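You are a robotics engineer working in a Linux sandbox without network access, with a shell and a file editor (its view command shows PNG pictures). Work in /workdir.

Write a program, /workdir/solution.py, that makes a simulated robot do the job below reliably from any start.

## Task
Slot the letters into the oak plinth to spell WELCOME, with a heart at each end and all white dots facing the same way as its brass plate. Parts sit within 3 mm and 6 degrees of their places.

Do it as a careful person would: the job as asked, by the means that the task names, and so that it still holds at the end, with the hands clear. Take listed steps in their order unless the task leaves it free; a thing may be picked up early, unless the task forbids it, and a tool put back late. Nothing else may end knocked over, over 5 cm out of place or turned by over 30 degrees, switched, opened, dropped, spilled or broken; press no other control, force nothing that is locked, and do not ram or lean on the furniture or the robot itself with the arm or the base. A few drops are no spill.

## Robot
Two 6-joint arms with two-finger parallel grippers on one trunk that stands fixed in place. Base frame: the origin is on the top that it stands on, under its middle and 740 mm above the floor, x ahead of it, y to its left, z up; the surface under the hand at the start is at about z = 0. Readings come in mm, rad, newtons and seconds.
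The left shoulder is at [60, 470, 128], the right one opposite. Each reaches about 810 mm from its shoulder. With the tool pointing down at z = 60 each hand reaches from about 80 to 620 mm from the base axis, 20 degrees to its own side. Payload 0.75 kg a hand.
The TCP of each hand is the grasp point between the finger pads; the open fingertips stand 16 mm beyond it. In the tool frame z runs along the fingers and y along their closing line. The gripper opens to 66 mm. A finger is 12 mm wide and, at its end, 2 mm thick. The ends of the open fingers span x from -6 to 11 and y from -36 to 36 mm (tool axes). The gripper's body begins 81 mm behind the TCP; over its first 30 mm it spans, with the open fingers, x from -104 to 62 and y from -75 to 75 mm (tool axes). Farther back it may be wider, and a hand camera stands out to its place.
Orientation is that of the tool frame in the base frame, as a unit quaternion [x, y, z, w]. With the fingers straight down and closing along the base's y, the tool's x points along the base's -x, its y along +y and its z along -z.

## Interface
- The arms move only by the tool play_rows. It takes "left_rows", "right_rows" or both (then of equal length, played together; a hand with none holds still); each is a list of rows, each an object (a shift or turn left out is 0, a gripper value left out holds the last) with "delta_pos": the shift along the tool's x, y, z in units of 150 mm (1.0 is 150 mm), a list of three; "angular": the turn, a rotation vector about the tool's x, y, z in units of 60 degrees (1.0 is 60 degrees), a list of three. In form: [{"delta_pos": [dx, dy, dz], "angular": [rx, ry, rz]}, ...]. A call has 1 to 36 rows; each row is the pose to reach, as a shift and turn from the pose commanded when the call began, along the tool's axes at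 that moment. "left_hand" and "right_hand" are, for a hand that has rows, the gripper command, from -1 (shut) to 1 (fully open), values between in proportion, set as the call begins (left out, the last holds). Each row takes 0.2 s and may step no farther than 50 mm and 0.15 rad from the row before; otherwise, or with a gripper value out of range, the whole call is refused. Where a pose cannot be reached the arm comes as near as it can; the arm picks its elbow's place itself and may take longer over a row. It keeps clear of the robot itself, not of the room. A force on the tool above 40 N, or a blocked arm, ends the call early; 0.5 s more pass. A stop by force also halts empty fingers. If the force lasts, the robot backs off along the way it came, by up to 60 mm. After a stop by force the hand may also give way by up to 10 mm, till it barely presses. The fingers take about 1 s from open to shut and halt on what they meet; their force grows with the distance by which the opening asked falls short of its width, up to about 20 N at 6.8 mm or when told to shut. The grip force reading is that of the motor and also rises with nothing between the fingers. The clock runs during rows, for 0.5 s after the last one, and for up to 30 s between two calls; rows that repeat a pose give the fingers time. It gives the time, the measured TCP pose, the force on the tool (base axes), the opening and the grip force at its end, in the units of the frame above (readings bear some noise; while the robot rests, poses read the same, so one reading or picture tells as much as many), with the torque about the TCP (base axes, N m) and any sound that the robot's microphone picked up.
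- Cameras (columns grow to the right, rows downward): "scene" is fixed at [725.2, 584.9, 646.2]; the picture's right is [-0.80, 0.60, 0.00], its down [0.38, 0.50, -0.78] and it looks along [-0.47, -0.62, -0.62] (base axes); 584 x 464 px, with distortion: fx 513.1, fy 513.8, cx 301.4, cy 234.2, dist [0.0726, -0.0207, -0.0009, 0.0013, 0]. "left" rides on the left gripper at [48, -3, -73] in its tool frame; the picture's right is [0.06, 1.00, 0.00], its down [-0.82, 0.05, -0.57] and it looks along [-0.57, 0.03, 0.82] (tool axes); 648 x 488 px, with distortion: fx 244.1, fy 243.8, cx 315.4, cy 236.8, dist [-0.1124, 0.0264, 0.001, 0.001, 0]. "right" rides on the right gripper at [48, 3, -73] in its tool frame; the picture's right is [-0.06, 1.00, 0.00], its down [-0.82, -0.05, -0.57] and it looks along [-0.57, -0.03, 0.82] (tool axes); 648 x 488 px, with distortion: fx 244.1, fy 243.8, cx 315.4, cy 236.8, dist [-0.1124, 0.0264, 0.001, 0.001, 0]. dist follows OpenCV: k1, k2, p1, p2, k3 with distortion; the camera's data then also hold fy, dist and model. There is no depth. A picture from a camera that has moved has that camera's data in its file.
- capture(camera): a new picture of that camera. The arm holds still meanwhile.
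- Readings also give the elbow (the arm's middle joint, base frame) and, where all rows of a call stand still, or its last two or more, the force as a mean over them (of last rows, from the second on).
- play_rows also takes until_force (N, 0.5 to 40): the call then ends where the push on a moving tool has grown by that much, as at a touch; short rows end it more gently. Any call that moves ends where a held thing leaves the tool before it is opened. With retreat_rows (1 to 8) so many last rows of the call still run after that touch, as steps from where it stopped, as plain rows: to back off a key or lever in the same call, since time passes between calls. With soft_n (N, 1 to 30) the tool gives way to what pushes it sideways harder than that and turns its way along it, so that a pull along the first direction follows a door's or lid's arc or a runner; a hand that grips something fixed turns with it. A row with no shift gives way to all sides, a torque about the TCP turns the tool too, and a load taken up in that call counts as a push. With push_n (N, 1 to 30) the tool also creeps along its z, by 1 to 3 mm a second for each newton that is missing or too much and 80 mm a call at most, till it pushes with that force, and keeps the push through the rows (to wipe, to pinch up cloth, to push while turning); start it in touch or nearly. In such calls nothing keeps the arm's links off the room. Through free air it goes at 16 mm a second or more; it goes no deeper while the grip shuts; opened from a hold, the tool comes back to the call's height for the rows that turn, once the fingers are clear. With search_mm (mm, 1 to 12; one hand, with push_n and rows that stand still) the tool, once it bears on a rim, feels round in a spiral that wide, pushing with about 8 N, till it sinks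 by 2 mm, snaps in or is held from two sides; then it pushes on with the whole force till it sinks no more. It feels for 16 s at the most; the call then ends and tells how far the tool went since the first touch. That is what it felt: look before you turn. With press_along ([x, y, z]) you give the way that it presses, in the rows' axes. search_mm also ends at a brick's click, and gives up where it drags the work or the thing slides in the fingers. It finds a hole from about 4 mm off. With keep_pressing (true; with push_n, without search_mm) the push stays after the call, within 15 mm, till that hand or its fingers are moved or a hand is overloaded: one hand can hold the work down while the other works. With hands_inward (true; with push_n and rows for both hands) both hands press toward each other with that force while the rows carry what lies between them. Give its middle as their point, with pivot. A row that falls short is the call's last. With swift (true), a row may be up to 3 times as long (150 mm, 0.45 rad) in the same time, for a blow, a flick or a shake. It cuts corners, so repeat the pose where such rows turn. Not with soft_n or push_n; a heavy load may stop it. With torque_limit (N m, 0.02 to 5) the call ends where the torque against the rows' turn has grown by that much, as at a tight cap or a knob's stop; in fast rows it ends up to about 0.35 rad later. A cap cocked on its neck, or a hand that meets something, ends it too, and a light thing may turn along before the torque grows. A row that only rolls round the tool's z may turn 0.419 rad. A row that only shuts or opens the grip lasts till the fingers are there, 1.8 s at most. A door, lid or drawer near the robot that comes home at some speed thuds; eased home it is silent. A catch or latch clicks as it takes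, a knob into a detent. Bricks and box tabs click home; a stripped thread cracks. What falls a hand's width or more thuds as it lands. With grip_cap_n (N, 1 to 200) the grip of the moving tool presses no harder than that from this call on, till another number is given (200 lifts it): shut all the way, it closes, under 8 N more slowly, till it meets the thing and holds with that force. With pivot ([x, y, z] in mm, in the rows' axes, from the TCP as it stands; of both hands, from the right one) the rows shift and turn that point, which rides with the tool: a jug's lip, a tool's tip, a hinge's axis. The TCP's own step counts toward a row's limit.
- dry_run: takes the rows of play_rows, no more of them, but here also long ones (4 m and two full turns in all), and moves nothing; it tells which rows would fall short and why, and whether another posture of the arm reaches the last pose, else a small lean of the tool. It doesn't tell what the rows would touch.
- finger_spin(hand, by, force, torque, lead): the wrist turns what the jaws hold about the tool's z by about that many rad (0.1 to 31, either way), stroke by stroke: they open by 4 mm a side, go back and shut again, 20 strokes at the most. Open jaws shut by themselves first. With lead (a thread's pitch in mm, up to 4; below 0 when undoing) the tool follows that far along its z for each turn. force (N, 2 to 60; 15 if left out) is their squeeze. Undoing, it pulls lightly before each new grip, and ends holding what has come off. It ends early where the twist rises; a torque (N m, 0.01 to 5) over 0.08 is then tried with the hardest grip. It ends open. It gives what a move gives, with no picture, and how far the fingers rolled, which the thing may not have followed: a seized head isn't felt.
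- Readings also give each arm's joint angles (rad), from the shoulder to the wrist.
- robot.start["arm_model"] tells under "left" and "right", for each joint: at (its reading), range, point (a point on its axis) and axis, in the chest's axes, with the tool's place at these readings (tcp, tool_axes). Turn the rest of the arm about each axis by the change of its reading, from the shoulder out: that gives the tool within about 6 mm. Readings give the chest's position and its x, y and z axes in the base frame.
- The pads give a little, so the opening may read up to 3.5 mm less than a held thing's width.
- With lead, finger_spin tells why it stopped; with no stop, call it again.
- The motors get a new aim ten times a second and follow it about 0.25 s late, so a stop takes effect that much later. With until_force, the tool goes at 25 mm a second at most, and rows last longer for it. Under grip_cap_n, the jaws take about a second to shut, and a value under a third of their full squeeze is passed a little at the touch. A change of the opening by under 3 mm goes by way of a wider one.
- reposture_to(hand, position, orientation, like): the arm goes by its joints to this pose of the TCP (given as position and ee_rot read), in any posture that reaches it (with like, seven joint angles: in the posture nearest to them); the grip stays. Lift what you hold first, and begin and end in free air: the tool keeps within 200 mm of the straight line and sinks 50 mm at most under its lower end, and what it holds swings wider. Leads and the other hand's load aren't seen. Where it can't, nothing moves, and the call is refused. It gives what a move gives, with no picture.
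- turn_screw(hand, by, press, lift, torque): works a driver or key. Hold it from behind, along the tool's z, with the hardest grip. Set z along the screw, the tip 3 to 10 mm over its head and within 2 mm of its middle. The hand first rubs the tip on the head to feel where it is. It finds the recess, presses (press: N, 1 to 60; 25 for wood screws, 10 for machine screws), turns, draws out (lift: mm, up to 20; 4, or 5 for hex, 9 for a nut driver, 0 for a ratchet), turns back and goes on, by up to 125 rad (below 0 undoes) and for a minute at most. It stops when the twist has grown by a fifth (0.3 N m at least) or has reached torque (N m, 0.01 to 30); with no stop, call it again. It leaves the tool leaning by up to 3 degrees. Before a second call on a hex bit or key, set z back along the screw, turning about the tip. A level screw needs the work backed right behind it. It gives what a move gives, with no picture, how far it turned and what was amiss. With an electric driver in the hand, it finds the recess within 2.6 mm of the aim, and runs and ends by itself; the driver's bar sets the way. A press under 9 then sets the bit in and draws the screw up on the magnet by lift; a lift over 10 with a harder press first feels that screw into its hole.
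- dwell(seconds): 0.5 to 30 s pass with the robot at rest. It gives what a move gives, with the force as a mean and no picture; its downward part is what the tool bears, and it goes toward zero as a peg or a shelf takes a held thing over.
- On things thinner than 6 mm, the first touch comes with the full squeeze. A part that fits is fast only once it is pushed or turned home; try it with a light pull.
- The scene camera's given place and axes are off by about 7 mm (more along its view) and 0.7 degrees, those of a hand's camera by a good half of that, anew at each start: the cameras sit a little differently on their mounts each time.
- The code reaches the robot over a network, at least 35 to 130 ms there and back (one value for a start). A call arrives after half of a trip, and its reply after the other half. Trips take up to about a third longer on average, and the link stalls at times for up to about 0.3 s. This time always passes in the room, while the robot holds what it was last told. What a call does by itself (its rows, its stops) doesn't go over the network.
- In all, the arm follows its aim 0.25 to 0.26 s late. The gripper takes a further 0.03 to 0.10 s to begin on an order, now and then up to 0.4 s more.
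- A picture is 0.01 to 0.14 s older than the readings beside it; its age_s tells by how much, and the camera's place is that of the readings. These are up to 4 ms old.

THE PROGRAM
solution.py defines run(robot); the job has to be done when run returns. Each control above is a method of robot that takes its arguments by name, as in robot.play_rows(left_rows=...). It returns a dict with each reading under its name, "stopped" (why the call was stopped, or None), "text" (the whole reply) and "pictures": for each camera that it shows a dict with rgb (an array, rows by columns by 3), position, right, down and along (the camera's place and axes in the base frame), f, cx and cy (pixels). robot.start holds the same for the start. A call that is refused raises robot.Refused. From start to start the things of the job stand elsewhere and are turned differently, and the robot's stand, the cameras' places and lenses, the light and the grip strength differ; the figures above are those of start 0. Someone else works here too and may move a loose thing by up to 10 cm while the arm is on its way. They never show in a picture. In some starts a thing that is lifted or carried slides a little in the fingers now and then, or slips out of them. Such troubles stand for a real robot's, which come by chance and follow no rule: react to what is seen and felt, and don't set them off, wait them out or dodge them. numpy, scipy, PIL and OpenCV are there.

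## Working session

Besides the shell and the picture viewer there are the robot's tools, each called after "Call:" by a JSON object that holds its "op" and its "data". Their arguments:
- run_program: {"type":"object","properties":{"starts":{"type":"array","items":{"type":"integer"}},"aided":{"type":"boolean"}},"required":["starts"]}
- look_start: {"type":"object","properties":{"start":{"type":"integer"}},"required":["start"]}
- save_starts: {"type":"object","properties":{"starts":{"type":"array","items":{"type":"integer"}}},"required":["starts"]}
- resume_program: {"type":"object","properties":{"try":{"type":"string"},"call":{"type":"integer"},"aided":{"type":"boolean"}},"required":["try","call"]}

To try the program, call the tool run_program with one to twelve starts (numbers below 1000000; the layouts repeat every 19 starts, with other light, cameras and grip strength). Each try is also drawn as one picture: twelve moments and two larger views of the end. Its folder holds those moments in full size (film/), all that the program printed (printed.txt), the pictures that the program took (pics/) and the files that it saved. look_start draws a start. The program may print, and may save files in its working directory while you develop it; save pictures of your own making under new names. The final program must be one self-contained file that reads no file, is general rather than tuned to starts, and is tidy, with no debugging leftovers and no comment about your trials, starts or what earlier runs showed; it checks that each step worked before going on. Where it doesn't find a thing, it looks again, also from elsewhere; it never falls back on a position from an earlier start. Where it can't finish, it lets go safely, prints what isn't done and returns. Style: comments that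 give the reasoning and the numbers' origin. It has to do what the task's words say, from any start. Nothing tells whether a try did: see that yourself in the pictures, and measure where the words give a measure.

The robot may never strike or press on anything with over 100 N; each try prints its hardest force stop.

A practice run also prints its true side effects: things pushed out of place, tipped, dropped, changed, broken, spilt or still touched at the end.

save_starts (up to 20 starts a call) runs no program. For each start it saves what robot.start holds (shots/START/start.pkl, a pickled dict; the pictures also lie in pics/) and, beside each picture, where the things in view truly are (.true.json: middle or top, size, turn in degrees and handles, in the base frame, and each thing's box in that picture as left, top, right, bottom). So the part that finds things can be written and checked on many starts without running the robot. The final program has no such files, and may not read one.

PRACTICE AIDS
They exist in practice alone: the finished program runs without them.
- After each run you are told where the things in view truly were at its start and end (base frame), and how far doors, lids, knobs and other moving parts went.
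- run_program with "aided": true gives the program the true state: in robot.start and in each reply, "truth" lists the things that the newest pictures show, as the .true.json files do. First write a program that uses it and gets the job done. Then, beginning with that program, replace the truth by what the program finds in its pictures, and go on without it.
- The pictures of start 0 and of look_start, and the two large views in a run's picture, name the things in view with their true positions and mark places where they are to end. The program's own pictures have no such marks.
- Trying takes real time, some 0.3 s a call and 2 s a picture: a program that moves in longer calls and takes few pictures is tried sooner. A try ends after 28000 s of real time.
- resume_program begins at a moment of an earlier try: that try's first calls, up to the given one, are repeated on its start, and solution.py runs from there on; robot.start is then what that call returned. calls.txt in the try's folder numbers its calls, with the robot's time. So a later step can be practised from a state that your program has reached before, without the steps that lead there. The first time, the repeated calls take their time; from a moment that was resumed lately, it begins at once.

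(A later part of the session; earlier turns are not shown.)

```bash
cd /workdir && cat src/30_*.py src/40_*.py
```

```text
# ---------------------------------------------------------------------------
# The parts.  Each is an outline in its x (reading direction) and z (up), 18 mm
# thick along y, with the dots on the -y face and the origin under the tenon.
# The outlines were measured on pictures rectified to the parts' faces.
# ---------------------------------------------------------------------------

HALF_THICK = 9.0
COLLAR_TOP = 19.6
TOP = 79.0
# Tenon and collar.  The tenon's lowest 2.5 mm are bevelled all round, which guides it into a socket.
FOOT = [(-14, 2.5), (-11.5, 0), (11.5, 0), (14, 2.5), (14, 15), (24, 15),
        (24, COLLAR_TOP), (-24, COLLAR_TOP), (-24, 15), (-14, 15)]
SOCKET_DEPTH = 14.0
PAINT, WOOD = 1, 2


def mirrored(right_half):
    """A symmetric outline from its right half, which is listed from the bottom up."""
    return right_half + [(-x, z) for x, z in right_half[::-1] if x]


def oval(x, z, half_width, half_height, first, last):
    angles = np.linspace(first, last, int(abs(last - first) / 14) + 1) * DEG
    return [(x + half_width * np.cos(a), max(z + half_height * np.sin(a), COLLAR_TOP)) for a in angles]


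# Counter-clockwise round the paint; a second outline is a hole.
OUTLINES = {
    "W": [mirrored([(0, 41), (6.5, COLLAR_TOP), (15.7, COLLAR_TOP), (25.6, TOP), (15.7, TOP), (9.8, 45.3),
                    (3.3, 69.3)])],
    "E": [[(-18.6, COLLAR_TOP), (18.6, COLLAR_TOP), (18.6, 30), (-7.2, 30), (-7.2, 44.3), (13.6, 44.3),
           (13.6, 54.3), (-7.2, 54.3), (-7.2, 68.9), (18.6, 68.9), (18.6, TOP), (-18.6, TOP)]],
    "L": [[(-18.6, COLLAR_TOP), (18.6, COLLAR_TOP), (18.6, 30), (-7.2, 30), (-7.2, TOP), (-18.6, TOP)]],
    "C": [oval(0, 49, 22.6, 30, 29, 331) + oval(0, 49, 11.8, 19.6, 323, 37)],
    "O": [oval(0, 49, 22.3, 30, 0, 345), oval(0, 49, 11.8, 19.5, 345, 0)],
    "M": [mirrored([(0, 32.4), (13.7, 53.9), (13.7, COLLAR_TOP), (24, COLLAR_TOP), (24, TOP), (15, TOP),
                    (0, 50.3)])],
    "T": [mirrored([(5.9, COLLAR_TOP), (5.9, 69), (21.8, 69), (21.8, TOP)])],
    "heart": [mirrored([(5, COLLAR_TOP), (12.5, 27.5), (19.5, 35.5), (23, 41.5), (24.3, 48.5), (23, 54.5),
                        (19.5, 59), (15, 61.8), (10, 62.6), (5, 61), (1.5, 57.5), (0, 55.5)])],
}
SYMMETRIC = ("W", "O", "M", "T", "heart")
# The sockets' contents as read from the plate's side, and the one spare letter.
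WORD = ("heart", "W", "E", "L", "C", "O", "M", "E", "heart")
SPARE = "T"


class Shape:
    """A part's solid, with what is needed to find it in pictures."""

    CELL = 0.25
    CORNER = np.array([-40.0, -12.0])

    def __init__(self, name):
        self.name = name
        self.colour = "pink" if name == "heart" else "green"
        self.outlines = [np.array(outline, float) for outline in OUTLINES[name]]
        self.labels = np.zeros((420, 320), np.uint8)
        for label, outlines in ((WOOD, [np.array(FOOT)]), (PAINT, self.outlines)):
            cells = [np.round((o - self.CORNER) / self.CELL * 16).astype(np.int32) for o in outlines]
            cv2.fillPoly(self.labels, cells, label, shift=4)
        solid = self.labels > 0
        self.distance = self.CELL * (ndimage.distance_transform_edt(~solid)
                                     - ndimage.distance_transform_edt(solid)).astype(np.float32)
        self.paint_depth = self.CELL * ndimage.distance_transform_edt(self.labels == PAINT).astype(np.float32)
        self.corners = np.concatenate(self.outlines + [np.array(FOOT)])
        self.half = np.array([np.abs(self.corners[:, 0]).max(), HALF_THICK, self.corners[:, 1].max() / 2])
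        self.middle = np.array([0, 0, self.half[2]])
        self.weight_at = self.lift(self.grid(2.0, PAINT, WOOD), [0]).mean(0)
        self.paint_points = self.lift(self.grid(5.0, PAINT), [-5.5, 5.5])
        self.foot_points = self.lift(self.grid(5.0, WOOD), [-5.5, 5.5])
        face = self.grid(1.5, PAINT)
        self.face_points = face[self.lookup(self.paint_depth, face) > 2.5]
        self.hull = self.corners[cv2.convexHull(self.corners.astype(np.float32), returnPoints=False)[:, 0]]
        self.hull_points = self.lift(self.hull, [-HALF_THICK, HALF_THICK])
        self.make_edges()
        self.make_rests()

    def lookup(self, table, flat):
        """A table's values at points (x, z) of the outline's plane."""
        cells = (flat - self.CORNER) / self.CELL + 0.5
        return table[cells[..., 1].clip(0, 419).astype(int), cells[..., 0].clip(0, 319).astype(int)]

    def grid(self, spacing, *labels):
        flat = np.stack(np.meshgrid(np.arange(-30 + spacing / 2, 30, spacing), np.arange(spacing / 2, 80, spacing)), -1)
        return flat[np.isin(self.lookup(self.labels, flat), labels)]

    @staticmethod
    def lift(flat, depths):
        return np.concatenate([np.insert(np.asarray(flat, float), 1, y, axis=1) for y in depths])

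    def clearance(self, points):
        """Roughly how far points, in the part's frame, are outside it."""
        flat = points[..., ::2]
        near = flat.clip(self.CORNER + 1, self.CORNER + [79, 104])
        a = self.lookup(self.distance, near) + np.linalg.norm(flat - near, axis=-1)
        b = np.abs(points[..., 1]) - HALF_THICK
        return np.hypot(np.maximum(a, 0), np.maximum(b, 0)) + np.minimum(np.maximum(a, b), 0)

    def make_edges(self):
        """Points along all edges: place, direction, the two faces' normals, label, and whether it is convex."""
        rows, across = [], np.array([0, 1.0, 0])
        for label, outline in [(PAINT, o) for o in self.outlines] + [(WOOD, np.array(FOOT, float))]:
            corners = self.lift(outline, [0])
            sides = np.roll(corners, -1, 0) - corners
            normals = np.cross(across, unit(sides))
            for k, (corner, side, normal) in enumerate(zip(corners, sides, normals)):
                if label == WOOD and min(corner[2], corner[2] + side[2]) < 1:
                    continue  # the bevel lies in shadow
                joint = label == PAINT and max(corner[2], corner[2] + side[2]) < COLLAR_TOP + 0.1
                count = max(1, int(round(np.linalg.norm(side) / 4)))
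                for point in corner + side * (np.arange(count)[:, None] + 0.5) / count:
                    if label == WOOD and self.lookup(self.labels, (point + normal)[::2]) == PAINT:
                        continue
                    for y in (-1, 1):
                        rows.append((point + y * HALF_THICK * across, unit(side), y * across,
                                     y * across if joint else normal, -UP if joint else y * across + normal,
                                     label, not joint, joint))
                before = normals[k - 1]
                joint = label == PAINT and corner[2] < COLLAR_TOP + 0.1
                if joint:
                    before, normal = UP, (normal if abs(normal[0]) > abs(before[0]) else before)
                convex = not joint and np.cross(sides[k - 1], side)[1] < 0
                if abs(normal[0]) > 1e-3 or not joint:
                    for y in (-6, -2, 2, 6):
                        rows.append((corner + y * across, across, before, normal,
                                     normal - UP if joint else before + normal, label, convex, joint))
        columns = [np.array(column) for column in zip(*rows)]
        self.edge_at, self.edge_along, self.edge_first, self.edge_second, self.edge_out = columns[:5]
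        self.edge_label, self.edge_convex, self.edge_joint = columns[5:]
        self.edge_sharp = np.sum(self.edge_first * self.edge_second, 1) < 0.6

    def make_rests(self):
        """The poses in which it can lie on the table, turned so that its middle is over the origin; upright first."""
        turns = [np.eye(3), rot_x(np.pi / 2), rot_x(-np.pi / 2)]
        for a, b in zip(self.hull, np.roll(self.hull, -1, 0)):
            length = np.linalg.norm(b - a)
            share = (self.weight_at[::2] - a) @ (b - a) / length ** 2
            turn = rot_y(np.arctan2(*(b - a)[::-1]))
            if length > 8 and 0 < share < 1 and turn[2, 2] < 0.9:
                turns.append(turn)
        self.rests = []
        for turn in turns:
            middle = turn @ self.middle
            self.rests.append(pose(turn, (-middle[0], -middle[1], -(self.hull_points @ turn[2]).min())))

    def cast(self, starts, ways, depth=False):
        """The label that each ray (part's frame, unit direction) meets first, or 0; with depth, also how far it runs."""
        low, high = self.middle - self.half, self.middle + self.half
        ways = np.where(np.abs(ways) < 1e-6, 1e-6, ways)
        a, b = (low - starts) / ways, (high - starts) / ways
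        enter, leave = np.maximum(np.minimum(a, b).max(-1), 0), np.maximum(a, b).min(-1)
        met = np.zeros(len(ways), np.uint8)
        some = np.flatnonzero(leave > enter)
        reach = enter[some, None] + (leave - enter)[some, None] * np.linspace(0.01, 0.99, 14)
        flat = np.broadcast_to(starts, ways.shape)[some, None, ::2] + reach[..., None] * ways[some, None, ::2]
        labels = self.lookup(self.labels, flat)
        first = np.arange(len(some)), np.argmax(labels > 0, 1)
        met[some], enter[some] = labels[first], reach[first]
        return (met, enter) if depth else met


SHAPES = {name: Shape(name) for name in OUTLINES}


# ---------------------------------------------------------------------------
# The gripper, in the tool's frame, as measured with the other hand's camera
# ---------------------------------------------------------------------------

FULL_OPENING = 66.0
# Sections of a finger: z, its span in x, and its span in y beyond half the opening.
FINGER = np.array([(16, -2, 8, 0, 2.5), (0, -6, 11, 0.5, 10), (-20, -16, 17, 3, 22), (-32, -22, 21, 4, 28),
                   (-45, -29, 29, 5, 31), (-57, -25, 25, 6, 32), (-76, -20, 20, 6, 32)], float)
# Rail, camera on its stalk, motor, the block on the far side with its arm, and the wrist: low and high corners.
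BODY = np.array([((-22, -78, -98), (26, 78, -76)), ((20, -11, -96), (62, 11, -73)),
                 ((-36, -36, -166), (22, 36, -97)), ((-104, -26, -134), (-58, 26, -96)),
                 ((-60, -16, -132), (-34, 16, -112)), ((-36, -36, -225), (36, 36, -166))], float)


def finger_sections(opening, heights):
    """The corners of both fingers' sections at these z: 2 fingers x heights x 4 corners x 3."""
    x0, x1, y0, y1 = (np.interp(heights, FINGER[::-1, 0], FINGER[::-1, k]) for k in range(1, 5))
    one = np.stack([np.stack([x, y + opening / 2, heights], -1)
                    for x, y in ((x0, y0), (x1, y0), (x1, y1), (x0, y1))], 1)
    return np.stack([one, one * [1, -1, 1]])


def finger_points(opening):
    """Points on the fingers' skin, close enough that no 10 mm stroke passes between them."""
    corners = finger_sections(opening, np.array([16, 11, 6, 0, -7, -14, -22, -30, -38, -46, -56, -66.0]))
    following = np.roll(corners, -1, 2)
    return np.concatenate([corners, (2 * corners + following)[:, 2:] / 3,
                           (corners + 2 * following)[:, 4:] / 3], 1).reshape(-1, 3)


def box_skin(low, high, spacing):
    axes = [np.linspace(a, b, int(np.ceil((b - a) / spacing)) + 1) for a, b in zip(low, high)]
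    points = np.stack(np.meshgrid(*axes), -1).reshape(-1, 3)
    return points[np.any((points == low) | (points == high), 1)]


BODY_POINTS = np.concatenate([box_skin(low, high, 17.0 if high[2] > -100 else 25.0) for low, high in BODY])
# The gripper's outermost points as seen from the side; the lowest of them tells its height over the table.
OUTPOSTS = np.array([(-2, 0, 16), (8, 0, 16), (62, 0, -73), (-104, 0, -96)], float)


# ---------------------------------------------------------------------------
# Pictures
# ---------------------------------------------------------------------------

def sample(image, pixels, blend=cv2.INTER_LINEAR):
    """The values of an image at an array of (column, row) pairs."""
    flat = pixels.reshape(-1, 2).astype(np.float32)
    if not len(flat):
        return np.zeros(pixels.shape[:-1] + image.shape[2:], image.dtype)
    grid = np.resize(flat, (-(-len(flat) // 256), 256, 2))  # remap wants short sides
    values = cv2.remap(image, grid, None, blend, borderMode=cv2.BORDER_REPLICATE)
    return values.reshape((-1,) + image.shape[2:])[:len(flat)].reshape(pixels.shape[:-1] + image.shape[2:])


# Shares of a colour hold in light and shade; the 20 keeps the grain of dark pixels out.
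def greenness(c):
    return (c[..., 1] - np.maximum(c[..., 0], c[..., 2])) / (c[..., 1] + 20)


def pinkness(c):
    r, g, b = c[..., 0], c[..., 1], c[..., 2]
    # Where the red is clipped, lit pink pales; only its blue still tells it from lit wood.
    clipped = (r > 238) * np.minimum(r - g - 4, 4 * (b - g) + 8) / 100
    return np.maximum(np.minimum(0.5 * (r - g), 2 * (b - g) + 0.15 * r) / (r + 20), clipped)


def woodness(c):
    return np.minimum(c[..., 1] - c[..., 2], 3 * (c[..., 0] - c[..., 1]) + 15) / (c[..., 1] + 20)


def is_paint(colour, c):
    """Both limits lie about midway between the palest paint and the most tinted table."""
    return greenness(c) > 0.07 if colour == "green" else pinkness(c) > 0.085


def any_paint(c):
    return is_paint("green", c) | is_paint("pink", c)


# Mixes of red, green and blue that are high on a thing and low round it.  Being linear, they
# put a blurred edge at its true place.
GLOW = np.array([0.5, 0.5, -0.35], np.float32)
TINT = {"green": np.array([-0.6, 1.0, -0.4], np.float32), "pink": np.array([0.55, -1.2, 0.65], np.float32)}


WOODEN, PAINTED = 1, {"green": 2, "pink": 3}


def camera_pose(picture):
    u, _, vt = np.linalg.svd(np.array([picture["right"], picture["down"], picture["along"]]).T)
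    return pose(u @ vt, picture["position"])


class View:
    """One picture, with its lens, its colour maps and the best known pose of its camera."""

    def __init__(self, camera, picture, joints=None, opening=None):
        self.camera, self.joints, self.opening = camera, joints, opening
        self.read = camera_pose(picture)
        self.pose = self.read
        self.slack = np.zeros(6)
        self.focal = np.array([picture["f"], picture.get("fy", picture["f"])])
        self.centre = np.array([picture["cx"], picture["cy"]])
        self.dist = np.array(picture.get("dist", np.zeros(5)), float)
        self.rgb = np.ascontiguousarray(picture["rgb"], np.uint8)
        self.size = np.array(self.rgb.shape[1::-1])
        self.fingers, self.covered = np.zeros((2,) + self.rgb.shape[:2], np.uint8)
        smooth = cv2.GaussianBlur(self.rgb.astype(np.float32), (0, 0), 0.7)
        self.kinds = (WOODEN * (woodness(smooth) > 0.1)).astype(np.uint8)
        for colour, kind in PAINTED.items():
            paint = is_paint(colour, smooth).astype(np.uint8)
            # The white dots count as paint.
            dots = cv2.morphologyEx(paint, cv2.MORPH_CLOSE, cv2.getStructuringElement(cv2.MORPH_ELLIPSE, (9, 9)))
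            around = cv2.blur(smooth.min(2) * paint, (11, 11)) / (cv2.blur(paint.astype(np.float32), (11, 11)) + 1e-3)
            self.kinds[(paint > 0) | (dots > 0) & (smooth.min(2) > 1.15 * around) & (self.kinds == 0)] = kind

    def kind_at(self, pixels):
        return sample(self.kinds, pixels, cv2.INTER_NEAREST)

    def colours(self, pixels):
        return sample(self.rgb, pixels).astype(np.float32)

    def mask_fingers(self, eye):
        """Marks where the hand's own fingers and rail hide the room."""
        sections = finger_sections(self.opening, np.linspace(16, -76, 24))
        pieces = [finger[k:k + 2].reshape(-1, 3) for finger in sections for k in range(23)]
        pieces += [box_skin((-22, y, -98), (26, y + 26, -76), 6.0) for y in range(-78, 78, 26)]
        self.fingers = self.shadow([apply(inverse(eye), piece) for piece in pieces])

    def mask_parts(self, parts):
        self.covered = self.shadow([self.local(apply(part.pose, part.shape.hull_points)) for part in parts])

    def shadow(self, pieces):
        """The pixels that convex pieces, given in the camera's frame, cover or come within 4 px of."""
        mask = np.zeros(self.rgb.shape[:2], np.uint8)
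        for points in pieces:
            points = points[points[:, 2] > 8]
            if len(points) > 2:
                cv2.fillConvexPoly(mask, cv2.convexHull(self.lens(points).round().astype(np.int32)), 1)
        return cv2.dilate(mask, np.ones((9, 9), np.uint8))

    def shows(self, points, margin=2.0):
        """Which of these points, in the camera's frame, are in the picture and not behind a finger."""
        pixels = self.lens(points)
        return (points[..., 2] > 20) & self.inside(pixels, margin) & (sample(self.fingers, pixels) == 0)

    def lens(self, points):
        """Pixels of points that are given in the camera's frame."""
        z = np.maximum(points[..., 2], 1.0)
        x, y = points[..., 0] / z, points[..., 1] / z
        r2 = np.minimum(x * x + y * y, 4.0)  # the lens model ends outside the picture
        k1, k2, p1, p2, k3 = self.dist
        k = 1 + r2 * (k1 + r2 * (k2 + r2 * k3))
        bent = np.stack([x * k + 2 * p1 * x * y + p2 * (r2 + 2 * x * x),
                         y * k + p1 * (r2 + 2 * y * y) + 2 * p2 * x * y], -1)
        return bent * self.focal + self.centre

    def lens_slope(self, points):
        """Pixels, and their derivative by the points."""
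        near = self.lens(points[:, None] + np.r_[np.zeros((1, 3)), 0.01 * np.eye(3)])
        return near[:, 0], (near[:, 1:] - near[:, :1]).transpose(0, 2, 1) / 0.01

    def local(self, points):
        return (points - self.pose[:3, 3]) @ self.pose[:3, :3]

    def project(self, points):
        return self.lens(self.local(points))

    def inside(self, pixels, margin=2.0):
        return np.all((pixels > margin) & (pixels < self.size - 1 - margin), -1)

    def rays(self, pixels):
        """Unit directions, in the camera's frame, of pixels."""
        matrix = np.array([[self.focal[0], 0, self.centre[0]], [0, self.focal[1], self.centre[1]], [0, 0, 1]])
        flat = cv2.undistortPointsIter(np.array(pixels, float).reshape(-1, 1, 2), matrix, self.dist, None, None,
                                       (cv2.TERM_CRITERIA_COUNT, 20, 0)).reshape(-1, 2)
        return unit(np.c_[flat, np.ones(len(flat))])

    def edge_normals(self, points, along, outward):
        """Pixels of edge points (camera frame), the edges' outward normals there, and the pixels' slope."""
        pixels, slope = self.lens_slope(points)
        tangent = unit(np.einsum("nij,nj->ni", slope, along))
        normal = tangent[:, ::-1] * [1, -1]
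        flip = np.einsum("ni,nij,nj->n", normal, slope, outward) < 0
        normal[flip] *= -1
        return pixels, normal, slope


def find_steps(view, mix, pixels, normals, reach):
    """Along each normal, the offset and size of the steepest fall of a colour mix (None: of any change)."""
    offsets = np.arange(-reach - 1, reach + 1.1, 0.5)
    line = pixels[:, None] + offsets[:, None] * normals[:, None]
    side = (normals[:, ::-1] * [1, -1])[:, None]
    profile = view.colours(np.stack([line - side, line, line + side])).mean(0)
    fall, offsets = profile[:, :-4] - profile[:, 4:], offsets[2:-2]
    fall = np.linalg.norm(fall, axis=-1) if mix is None else fall @ mix
    peak = np.zeros(fall.shape, bool)
    peak[:, 1:-1] = (fall[:, 1:-1] >= fall[:, :-2]) & (fall[:, 1:-1] >= fall[:, 2:])
    # Of several steps the nearer is the likelier.
    best = np.argmax(peak * fall * np.exp(-0.5 * (offsets / reach) ** 2), 1).clip(1, len(offsets) - 2)
    rows = np.arange(len(pixels))
    a, b, c = fall[rows, best - 1], fall[rows, best], fall[rows, best + 1]
    fine = (0.5 * (a - c) / np.minimum(a - 2 * b + c, -1e-6)).clip(-1, 1)
    return offsets[best] + 0.5 * fine, b * peak[rows, best]
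```

```bash
cd /workdir && cat src/50_*.py src/60_*.py
```

```text
# ---------------------------------------------------------------------------
# The plinth and the two holders ("bars"), and the calibration that they give
# ---------------------------------------------------------------------------

class Bar:
    """A wooden bar with a row of sockets.  Its x runs along it; its origin is on the table."""

    def __init__(self, number, size, count, pitch, mouth):
        self.number = number
        self.size = np.array(size, float)
        self.top = self.size[2]
        self.sockets = (np.arange(count) - (count - 1) / 2) * pitch
        self.mouth = np.array(mouth)
        self.pose = None
        # Points on the edges of the top face, with normals that lead off that face.
        rims = [self.outline(0.0, self.size[:2] / 2, 7.0, 1)]
        rims += [self.outline(x, self.mouth / 2, 7.0, -1) for x in self.sockets]
        self.points = np.concatenate([rim[0] for rim in rims])
        self.normals = np.concatenate([rim[1] for rim in rims])

    def outline(self, middle, half, spacing, sense):
        points, normals = [], []
        for axis in (0, 1):
            for sign in (1, -1):
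                for s in np.linspace(3 - half[axis], half[axis] - 3, max(3, int(2 * half[axis] / spacing))):
                    point, normal = np.array([middle, 0, self.top]), np.zeros(3)
                    point[axis] += s
                    point[1 - axis] += sign * half[1 - axis]
                    normal[1 - axis] = sign * sense
                    points.append(point)
                    normals.append(normal)
        return np.array(points), np.array(normals)

    def box(self):
        return shifted(self.pose, UP * self.top / 2), self.size / 2

    def seat(self, k):
        """The pose of a part that sits in socket k."""
        return self.pose @ pose(at=(self.sockets[k], 0, self.top - SOCKET_DEPTH))

    def edges_in(self, view, margin):
        """The edge points that lie in the picture: their numbers, places in the camera's frame, pixels, normals."""
        relative = inverse(view.pose) @ self.pose
        points = apply(relative, self.points)
        keep = view.shows(points, margin) & (sample(view.covered, view.lens(points)) == 0)
        outward = self.normals[keep] @ relative[:3, :3].T
        pixels, normals, slope = view.edge_normals(points[keep], np.cross(outward, relative[:3, 2]), outward)
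        return np.flatnonzero(keep), points[keep], pixels, normals, slope

    def match(self, view, reach):
        """Pairs the edge points with steps from lit wood to something darker that is not a part."""
        index, _, pixels, normals, _ = self.edges_in(view, reach + 3)
        offset, fall = find_steps(view, GLOW, pixels, normals, reach)
        found = pixels + offset[:, None] * normals
        on, off = view.colours(found - 2 * normals), view.colours(found + 2 * normals)
        # A holder's top may be burnt out to white.
        good = (fall > 8) & (on @ GLOW > 70) & ((woodness(on) > 0.03) | (on[:, 0] > 245)) & ~any_paint(off)
        return index[good], found[good], normals[good], offset[good]

    def agreement(self, view):
        """How many edge points are found where they should be, and how many are in the picture."""
        return np.sum(np.abs(self.match(view, 3)[3]) < 1), len(self.edges_in(view, 6)[0])


def lit_wood(rgb):
    colours = rgb.astype(np.float32)
    return (colours @ GLOW) * ~any_paint(colours) * (woodness(colours) > -0.02)


def laid_flat(views, points):
    """The mean log brightness of wood at points, and where any view shows them."""
    total, weights = np.zeros((2,) + points.shape[:-1], np.float32)
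    for view in views:
        local = view.local(points)
        colours = view.colours(view.lens(local))
        # Near and steep views show the sockets best.
        weight = view.shows(local) * ~any_paint(colours) * (1e3 * view.pose[2, 3] / np.sum(local ** 2, -1)) ** 2
        total += weight * np.log(np.maximum(colours @ GLOW, 0) * np.where(woodness(colours) > 0.02, 1, 0.6) + 20)
        weights += weight
    return total / np.maximum(weights, 1e-9), weights > 0


def find_bars(bars, views):
    """The (x, y, yaw) of the plinth and of each holder, or None where it doesn't show."""
    cell = 4.0
    grid = np.stack(np.meshgrid(np.arange(40, 760, cell), np.arange(-660, 660, cell)), -1)
    spots, free = [], np.ones(grid.shape[:2], bool)
    for bar, count in ((bars[0], 1), (bars[1], 2)):
        light, known = laid_flat(views, np.dstack([grid, np.full(grid.shape[:2], bar.top)]))
        known = (known & free).astype(np.float32)
        best, best_yaw = np.zeros((2,) + known.shape)
        for yaw in np.arange(0, 180, 2.5) * DEG:
            span = (np.abs(rot_z(yaw)[:2, :2]) @ (bar.size[:2] / 2 + 16) / cell).astype(int)
            local = np.abs(np.stack(np.meshgrid(*[np.arange(-n, n + 1) * cell for n in span]), -1) @ rot_z(yaw)[:2, :2])
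            beyond = (local - bar.size[:2] / 2).max(-1)
            off_socket = np.maximum(np.abs(local[..., :1] - bar.sockets).min(-1) - bar.mouth[0] / 2,
                                    local[..., 1] - bar.mouth[1] / 2)
            zones = ((beyond < -2) & (off_socket > 3), off_socket < -1, (beyond > 2) & (beyond < 16))
            shares, sums = ([cv2.filter2D(image, -1, zone.astype(np.float32) / zone.sum(), borderType=cv2.BORDER_CONSTANT)
                             for zone in zones] for image in (known, known * light))
            top, sockets, table = np.array(sums) / (np.array(shares) + 1e-3)
            # The top is lighter than its sockets and than the table round it.
            score = np.sqrt(np.maximum(top - sockets, 0) * np.maximum(top - table, 0)) * np.minimum(*shares[:2])
            best, best_yaw = np.maximum(best, score), np.where(score > best, yaw, best_yaw)
        for _ in range(count):
            peak = np.unravel_index(np.argmax(best * free), best.shape)
            # A bar in full view scores 0.5 to 0.8.
            spots.append(np.r_[grid[peak], best_yaw[peak]] if best[peak] > 0.35 else None)
            if spots[-1] is not None:
                local = np.abs((grid - grid[peak]) @ rot_z(best_yaw[peak])[:2, :2])
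                free &= np.any(local > (bar.size[:2] / 2 + 6 if count == 1 else bar.size[:2] - 12), -1)
    return spots


def make_bars():
    """The plinth, then the holders: size, number of sockets, their pitch and mouth, as measured."""
    return [Bar(0, (530, 72, 30), 9, 57.0, (29.6, 19.7)),
            Bar(1, (390, 52, 20), 5, 80.0, (31.1, 20.6)),
            Bar(2, (390, 52, 20), 5, 80.0, (31.1, 20.6))]


class Calibration:
    """Where the cameras, the hands and the bars truly are.

    An arm's readings are off mainly by a fixed amount in each joint, at its foot
    and in its camera's mount.  Those 18 numbers for each arm, the scene camera's
    error and the bars' places are fitted together to the bars' edges in all
    pictures, which leaves about 0.5 mm and 0.1 degrees.
    """

    FIRST = {"right": 0, "left": 18, "scene": 36}
    FIRST_BAR = 42
    # What a single picture may differ from that model by.
    SLACK = np.r_[[0.5] * 3, [0.12 * DEG] * 3]
    # Neighbouring edge points err alike, so each counts as if it were this coarse (px).
    EDGE_NOISE = 1.2

    def __init__(self, start):
        self.bars = []
        self.x = np.zeros(self.FIRST_BAR + 9)
        self.mount = {}
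        spread = np.eye(len(self.x))
        # The task gives 2 to 6 degrees at the tool; nearly all of it arises in the wrist.
        joints = np.array([1.2, 0.7, 0.7, 2.8, 2.8, 2.8]) * DEG
        for hand, k in ((hand, self.FIRST[hand]) for hand in HANDS):
            tool, slope = jacobian(hand, np.array(start["arm_model"][hand]["at"])[REAL_JOINTS])
            self.mount[hand] = inverse(tool) @ camera_pose(start["pictures"][hand])
            # Joints, foot and mount; the task gives about 4 mm and 0.4 degrees for the mount.
            block = np.diag(np.r_[joints, [6.0] * 3, [0.5 * DEG] * 3, [3.0] * 3, [0.35 * DEG] * 3])
            # The fingertips are off by millimetres only, so the foot makes up for the joints there.
            block[6:9, :6] = -tool[:3, :3] @ slope[:3] * joints
            spread[k:k + 18, k:k + 18] = block
        spread[36:42, 36:42] = np.diag(np.r_[6.0, 6.0, 10.0, [0.8 * DEG] * 3])
        self.first_cov = spread @ spread.T
        self.mean, self.cov = self.x.copy(), self.first_cov.copy()

    def bar_slice(self, bar):
        return slice(self.FIRST_BAR + 3 * bar.number, self.FIRST_BAR + 3 * bar.number + 3)

    def loosen(self, bar, by):
        """The bar may have moved by so many mm, at its middle or at its ends."""
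        s = self.bar_slice(bar)
        self.cov[s, s] += np.diag([by, by, by / 250]) ** 2

    def put_bar(self, bar, spot, doubt):
        self.x[self.bar_slice(bar)] = self.mean[self.bar_slice(bar)] = spot
        self.loosen(bar, doubt)
        if bar not in self.bars:
            self.bars.append(bar)
        self.place_bars()

    def place_bars(self):
        for bar in self.bars:
            x, y, yaw = self.x[self.bar_slice(bar)]
            bar.pose = pose(rot_z(yaw), (x, y, 0))

    def reopen(self):
        """Forgets what single views have taught, before all of them are fitted at once."""
        self.cov = self.first_cov.copy()
        self.mean[:self.FIRST_BAR] = 0
        for bar in self.bars:
            self.loosen(bar, 100.0)

    def foot(self, hand):
        k = self.FIRST[hand]
        return shifted(from_twist(self.x[k + 6:k + 12]), SHOULDER[hand]) @ pose(at=-SHOULDER[hand])

    def offsets(self, hand):
        return self.x[self.FIRST[hand]:self.FIRST[hand] + 6]

    def tool(self, hand, q):
        """The tool's true pose at the joint readings q."""
        return self.foot(hand) @ forward(hand, q + self.offsets(hand))

    def joints(self, hand, tools):
        """The joint readings at which the tool truly has this pose, or each of an array of poses."""
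        return backward(hand, inverse(self.foot(hand)) @ tools) - self.offsets(hand)

    def eye(self, hand):
        """The hand camera's true pose in the tool's frame."""
        k = self.FIRST[hand]
        return from_twist(self.x[k + 12:k + 18]) @ self.mount[hand]

    def place(self, view):
        """Sets the view's pose; returns the camera's twist for a change of each fitted number."""
        k = self.FIRST[view.camera]
        slope = np.zeros((6, len(self.x)))
        if view.camera == "scene":
            camera = view.read @ from_twist(self.x[k:k + 6])
            slope[:, k:k + 6] = np.eye(6)
        else:
            hand = view.camera
            # The camera's own reading is finer than that of the joints.
            rest = inverse(forward(hand, view.joints) @ self.mount[hand]) @ view.read
            tool, by_joint = jacobian(hand, view.joints + self.offsets(hand))
            camera = self.foot(hand) @ tool @ self.eye(hand) @ rest
            from_tool = adjoint(inverse(self.eye(hand)))
            slope[:, k:k + 6] = from_tool @ by_joint
            slope[:, k + 6:k + 12] = adjoint(inverse(shifted(camera, -SHOULDER[hand] - self.x[k + 6:k + 9])))
            slope[:, k + 12:k + 18] = from_tool
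        view.pose = camera @ from_twist(view.slack)
        return slope

    def doubt(self, view):
        """By how many pixels the bars may be off in this view."""
        slope = self.place(view)
        cov = np.zeros((6, 6))
        for bar in self.bars:
            relative = slope.copy()
            relative[:, self.bar_slice(bar)] -= adjoint(inverse(shifted(view.pose, -bar.pose[:3, 3])))[:, [0, 1, 5]]
            cov += relative @ self.cov @ relative.T / len(self.bars)
        height = max(view.pose[2, 3], 100.0)
        return view.focal[0] * np.sqrt(np.trace(cov[:3, :3]) / height ** 2 + np.trace(cov[3:, 3:]))

    def swing(self, view, span):
        """Tries all turns of a view up to span, and keeps the one that shows the bars best."""
        parts = [bar.edges_in(view, -10) for bar in self.bars]
        points, pixels, normals, slope = (np.concatenate([p[i] for p in parts]) for i in (1, 2, 3, 4))
        pivot = np.zeros(3) if view.camera == "scene" else inverse(self.eye(view.camera))[:3, 3]
        flow = np.einsum("nij,njk->nik", slope, np.stack([np.cross(points - pivot, e) for e in np.eye(3)], -1))
        steps = np.arange(-span, span + 1e-6, 3.4 / view.focal[0])
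        turns = np.array(np.meshgrid(steps, steps, steps)).reshape(3, -1).T
        wood = cv2.GaussianBlur(lit_wood(view.rgb), (0, 0), 2.0)
        moved = pixels[::2] + np.einsum("nik,wk->wni", flow[::2], turns)
        step = sample(wood, moved - 3 * normals[::2]) - sample(wood, moved + 3 * normals[::2])
        turn = turns[np.argmax((step.clip(-40, 40) * view.inside(moved)).sum(1))]
        view.slack = to_twist(from_twist(view.slack) @ from_twist(np.r_[pivot, turn]) @ pose(at=-pivot))
        self.place(view)

    def fit(self, views, reaches):
        """Gauss-Newton over all numbers, with the edges sought anew within each of the reaches (px)."""
        prior = np.linalg.inv(self.cov)
        for reach in reaches:
            for view in views:
                self.place(view)
            matches = [[bar.match(view, reach) for bar in self.bars] for view in views]
            for _ in range(2):
                info, pull, own = prior.copy(), prior @ (self.mean - self.x), []
                for view, match in zip(views, matches):
                    h, g = self.normal_equations(view, match, reach)
                    # The view's own slack is solved for and dropped (Schur complement).
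                    gain = np.linalg.solve(h[:6, :6], np.c_[h[:6, 6:], g[:6]])
                    info += h[6:, 6:] - h[6:, :6] @ gain[:, :-1]
                    pull += g[6:] - h[6:, :6] @ gain[:, -1]
                    own.append(gain)
                step = np.linalg.solve(info, pull)
                self.x += step
                for view, gain in zip(views, own):
                    view.slack = view.slack + gain[:, -1] - gain[:, :-1] @ step
                self.place_bars()
        for view in views:
            self.place(view)
        return np.linalg.inv(info)

    def normal_equations(self, view, match, reach):
        slope = self.place(view)
        rows, misses = [], []
        for bar, (index, found, normals, _) in zip(self.bars, match):
            world = apply(bar.pose, bar.points[index])
            points = view.local(world)
            pixels, lens = view.lens_slope(points)
            across = np.einsum("ni,nij->nj", normals, lens)
            by_camera = np.c_[-across, np.cross(across, points)]
            by_all = by_camera @ slope
            across = across @ view.pose[:3, :3].T
            by_all[:, self.bar_slice(bar)] = np.c_[across[:, :2], np.cross(world - bar.pose[:3, 3], across)[:, 2]]
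            rows.append(np.c_[by_camera, by_all])
            misses.append(np.sum((found - pixels) * normals, 1))
        rows, miss = np.concatenate(rows), np.concatenate(misses)
        weight = 1 / (1 + (3 * miss / reach) ** 2) ** 2 / self.EDGE_NOISE ** 2
        h, g = rows.T @ (rows * weight[:, None]), rows.T @ (weight * miss)
        h[:6, :6] += np.diag(self.SLACK ** -2)
        g[:6] -= view.slack * self.SLACK ** -2
        return h, g

    def commit(self, cov):
        """What was fitted becomes the prior for later pictures."""
        self.mean, self.cov = self.x.copy(), (cov + cov.T) / 2

    def absorb(self, view, seed=False):
        """Brings a new view into line with the bars and learns from it, unless they then fail to agree with it."""
        doubt = self.doubt(view)
        if sum(len(bar.edges_in(view, 6)[0]) for bar in self.bars) < 30:
            return False
        if doubt > 5 and not seed:
            self.swing(view, min(2.0 * doubt, 46) / view.focal[0])
        cov = self.fit([view], (8, 8, 5, 3, 2) if doubt > 2.5 else (4, 2))
        found, sought = np.sum([bar.agreement(view) for bar in self.bars], 0)
        if found > 0.4 * sought:
            self.commit(cov)
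            return True
        self.x, view.slack = self.mean.copy(), np.zeros(6)
        self.place_bars()
        self.place(view)
        return False


# ---------------------------------------------------------------------------
# Fitting a part to pictures
# ---------------------------------------------------------------------------

def behind_bars(bars, eye, points):
    """Which points (base frame) a bar hides from this eye."""
    hidden = np.zeros(len(points), bool)
    low = np.flatnonzero(points[:, 2] < 30)
    for bar in bars if len(low) else ():
        to_bar = inverse(bar.pose)
        starts = apply(to_bar, points[low]) - [0, 0, bar.top / 2]
        ways = apply(to_bar, eye) - [0, 0, bar.top / 2] - starts + 1e-9
        a, b = (-bar.size / 2 - starts) / ways, (bar.size / 2 - starts) / ways
        hidden[low] |= np.maximum(a, b).min(1) > np.maximum(np.minimum(a, b).max(1), 0)
    return hidden


def in_sight(view, bars, points, eye=None):
    """Which points (base frame) neither a bar nor a finger hides.  eye: the camera's pose on a hand that holds them."""
    local = view.local(points)
    seen = view.shows(local)
    if eye is not None:  # the camera looks along the gap, so the fingers hide nothing in it
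        seen |= (np.abs(apply(eye, local)[:, 1]) < view.opening / 2 + 3) & view.inside(view.lens(local))
    return seen & ~behind_bars(bars, view.pose[:3, 3], points)


def match_part(shape, at, view, bars, reach, eye=None):
    """Pairs a part's visible edges with steps in the picture.

    Returns the edges' numbers, the steps' pixels, normals and offsets, whether each is on
    the paint's rim, and how many rim points were sought.
    """
    sight = unit(apply(inverse(at), view.pose[:3, 3]) - shape.edge_at)
    first, second = np.sum(sight * shape.edge_first, 1), np.sum(sight * shape.edge_second, 1)
    contour = shape.edge_convex & (first * second < 0)
    # Faces seen at under 8 degrees are too thin in the picture to tell their two edges apart.
    crease = (shape.edge_sharp | shape.edge_joint) & (np.minimum(first, second) > 0.14)
    rim = (shape.edge_label == PAINT) & (contour | crease & shape.edge_joint)
    index = np.flatnonzero(rim if reach > 3 else contour | crease)
    beside = shape.edge_at[index] + 0.4 * (shape.edge_first + shape.edge_second)[index]
    free = shape.cast(beside, sight[index]) == 0
    rim = rim[index] & (shape.edge_joint[index] | (shape.cast(beside, -sight[index]) != PAINT))
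    free &= in_sight(view, bars, apply(at, shape.edge_at[index]), eye) & (rim | (reach <= 3))
    index, rim = index[free], rim[free]
    relative = inverse(view.pose) @ at
    rot = relative[:3, :3]
    pixels, normals, _ = view.edge_normals(apply(relative, shape.edge_at[index]),
                                           shape.edge_along[index] @ rot.T, shape.edge_out[index] @ rot.T)
    offset, fall = np.zeros(len(index)), np.zeros(len(index))
    for some, mix in ((rim, TINT[shape.colour]), (~rim, None)):
        if some.any():
            offset[some], fall[some] = find_steps(view, mix, pixels[some], normals[some], reach)
    found = pixels + offset[:, None] * normals
    on, off = (is_paint(shape.colour, view.colours(found + k * normals)) for k in (-1.5, 3.0))
    good = np.where(rim, (fall > 5) & on & ~off, fall > 15)
    return index[good], found[good], normals[good], offset[good], rim[good], int(rim.sum())


def fit_part(shape, at, views, bars, spread, reaches, prior=None, eye=None):
    """Moves a part's pose onto its edges in the views.

    spread: 6 x 6 square root of the covariance of its twist from the prior pose, about its
    middle and in the base's axes.  Returns the pose and the share of its rim that was found.
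    """
    prior = at if prior is None else prior
    loose = np.linalg.inv(spread @ spread.T)
    share = 0.0
    for reach in reaches:
        matches = [match_part(shape, at, view, bars, reach, eye) for view in views]
        for _ in range(2):
            middle = apply(at, shape.middle)
            back = np.r_[apply(prior, shape.middle) - middle, to_twist(pose(prior[:3, :3] @ at[:3, :3].T))[3:]]
            info, pull, close = loose.copy(), loose @ back, 0
            for view, (index, found, normals, _, rim, _) in zip(views, matches):
                world = apply(at, shape.edge_at[index])
                pixels, lens = view.lens_slope(view.local(world))
                across = np.einsum("ni,nij->nj", normals, lens) @ view.pose[:3, :3].T
                rows = np.c_[across, np.cross(world - middle, across)]
                miss = np.sum((found - pixels) * normals, 1)
                weight = np.where(rim, 1.0, 0.5) / (1 + (2 * miss / reach) ** 2) ** 2
                info += rows.T @ (rows * weight[:, None])
                pull += rows.T @ (weight * miss)
                close += np.sum(rim & (np.abs(miss) < 1.2))
            at = shifted(from_twist(np.linalg.solve(info, pull)) @ shifted(at, -middle), middle)
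        share = close / max(sum(match[5] for match in matches), 10)
    return at, share


def spread_of(*sigmas):
    """The spread for fit_part from three sigmas in mm and three in degrees."""
    return np.diag(np.array(sigmas, float) * [1, 1, 1, DEG, DEG, DEG])


ANY_WAY = spread_of(10, 10, 6, 10, 10, 20)
AT_REST = spread_of(4, 4, 0.5, 0.6, 0.6, 6)
# In the tool's axes: between the fingers a part can slide and swing, but hardly more.
IN_HAND = spread_of(1.5, 0.5, 1.5, 1.0, 3.0, 1.5)
```

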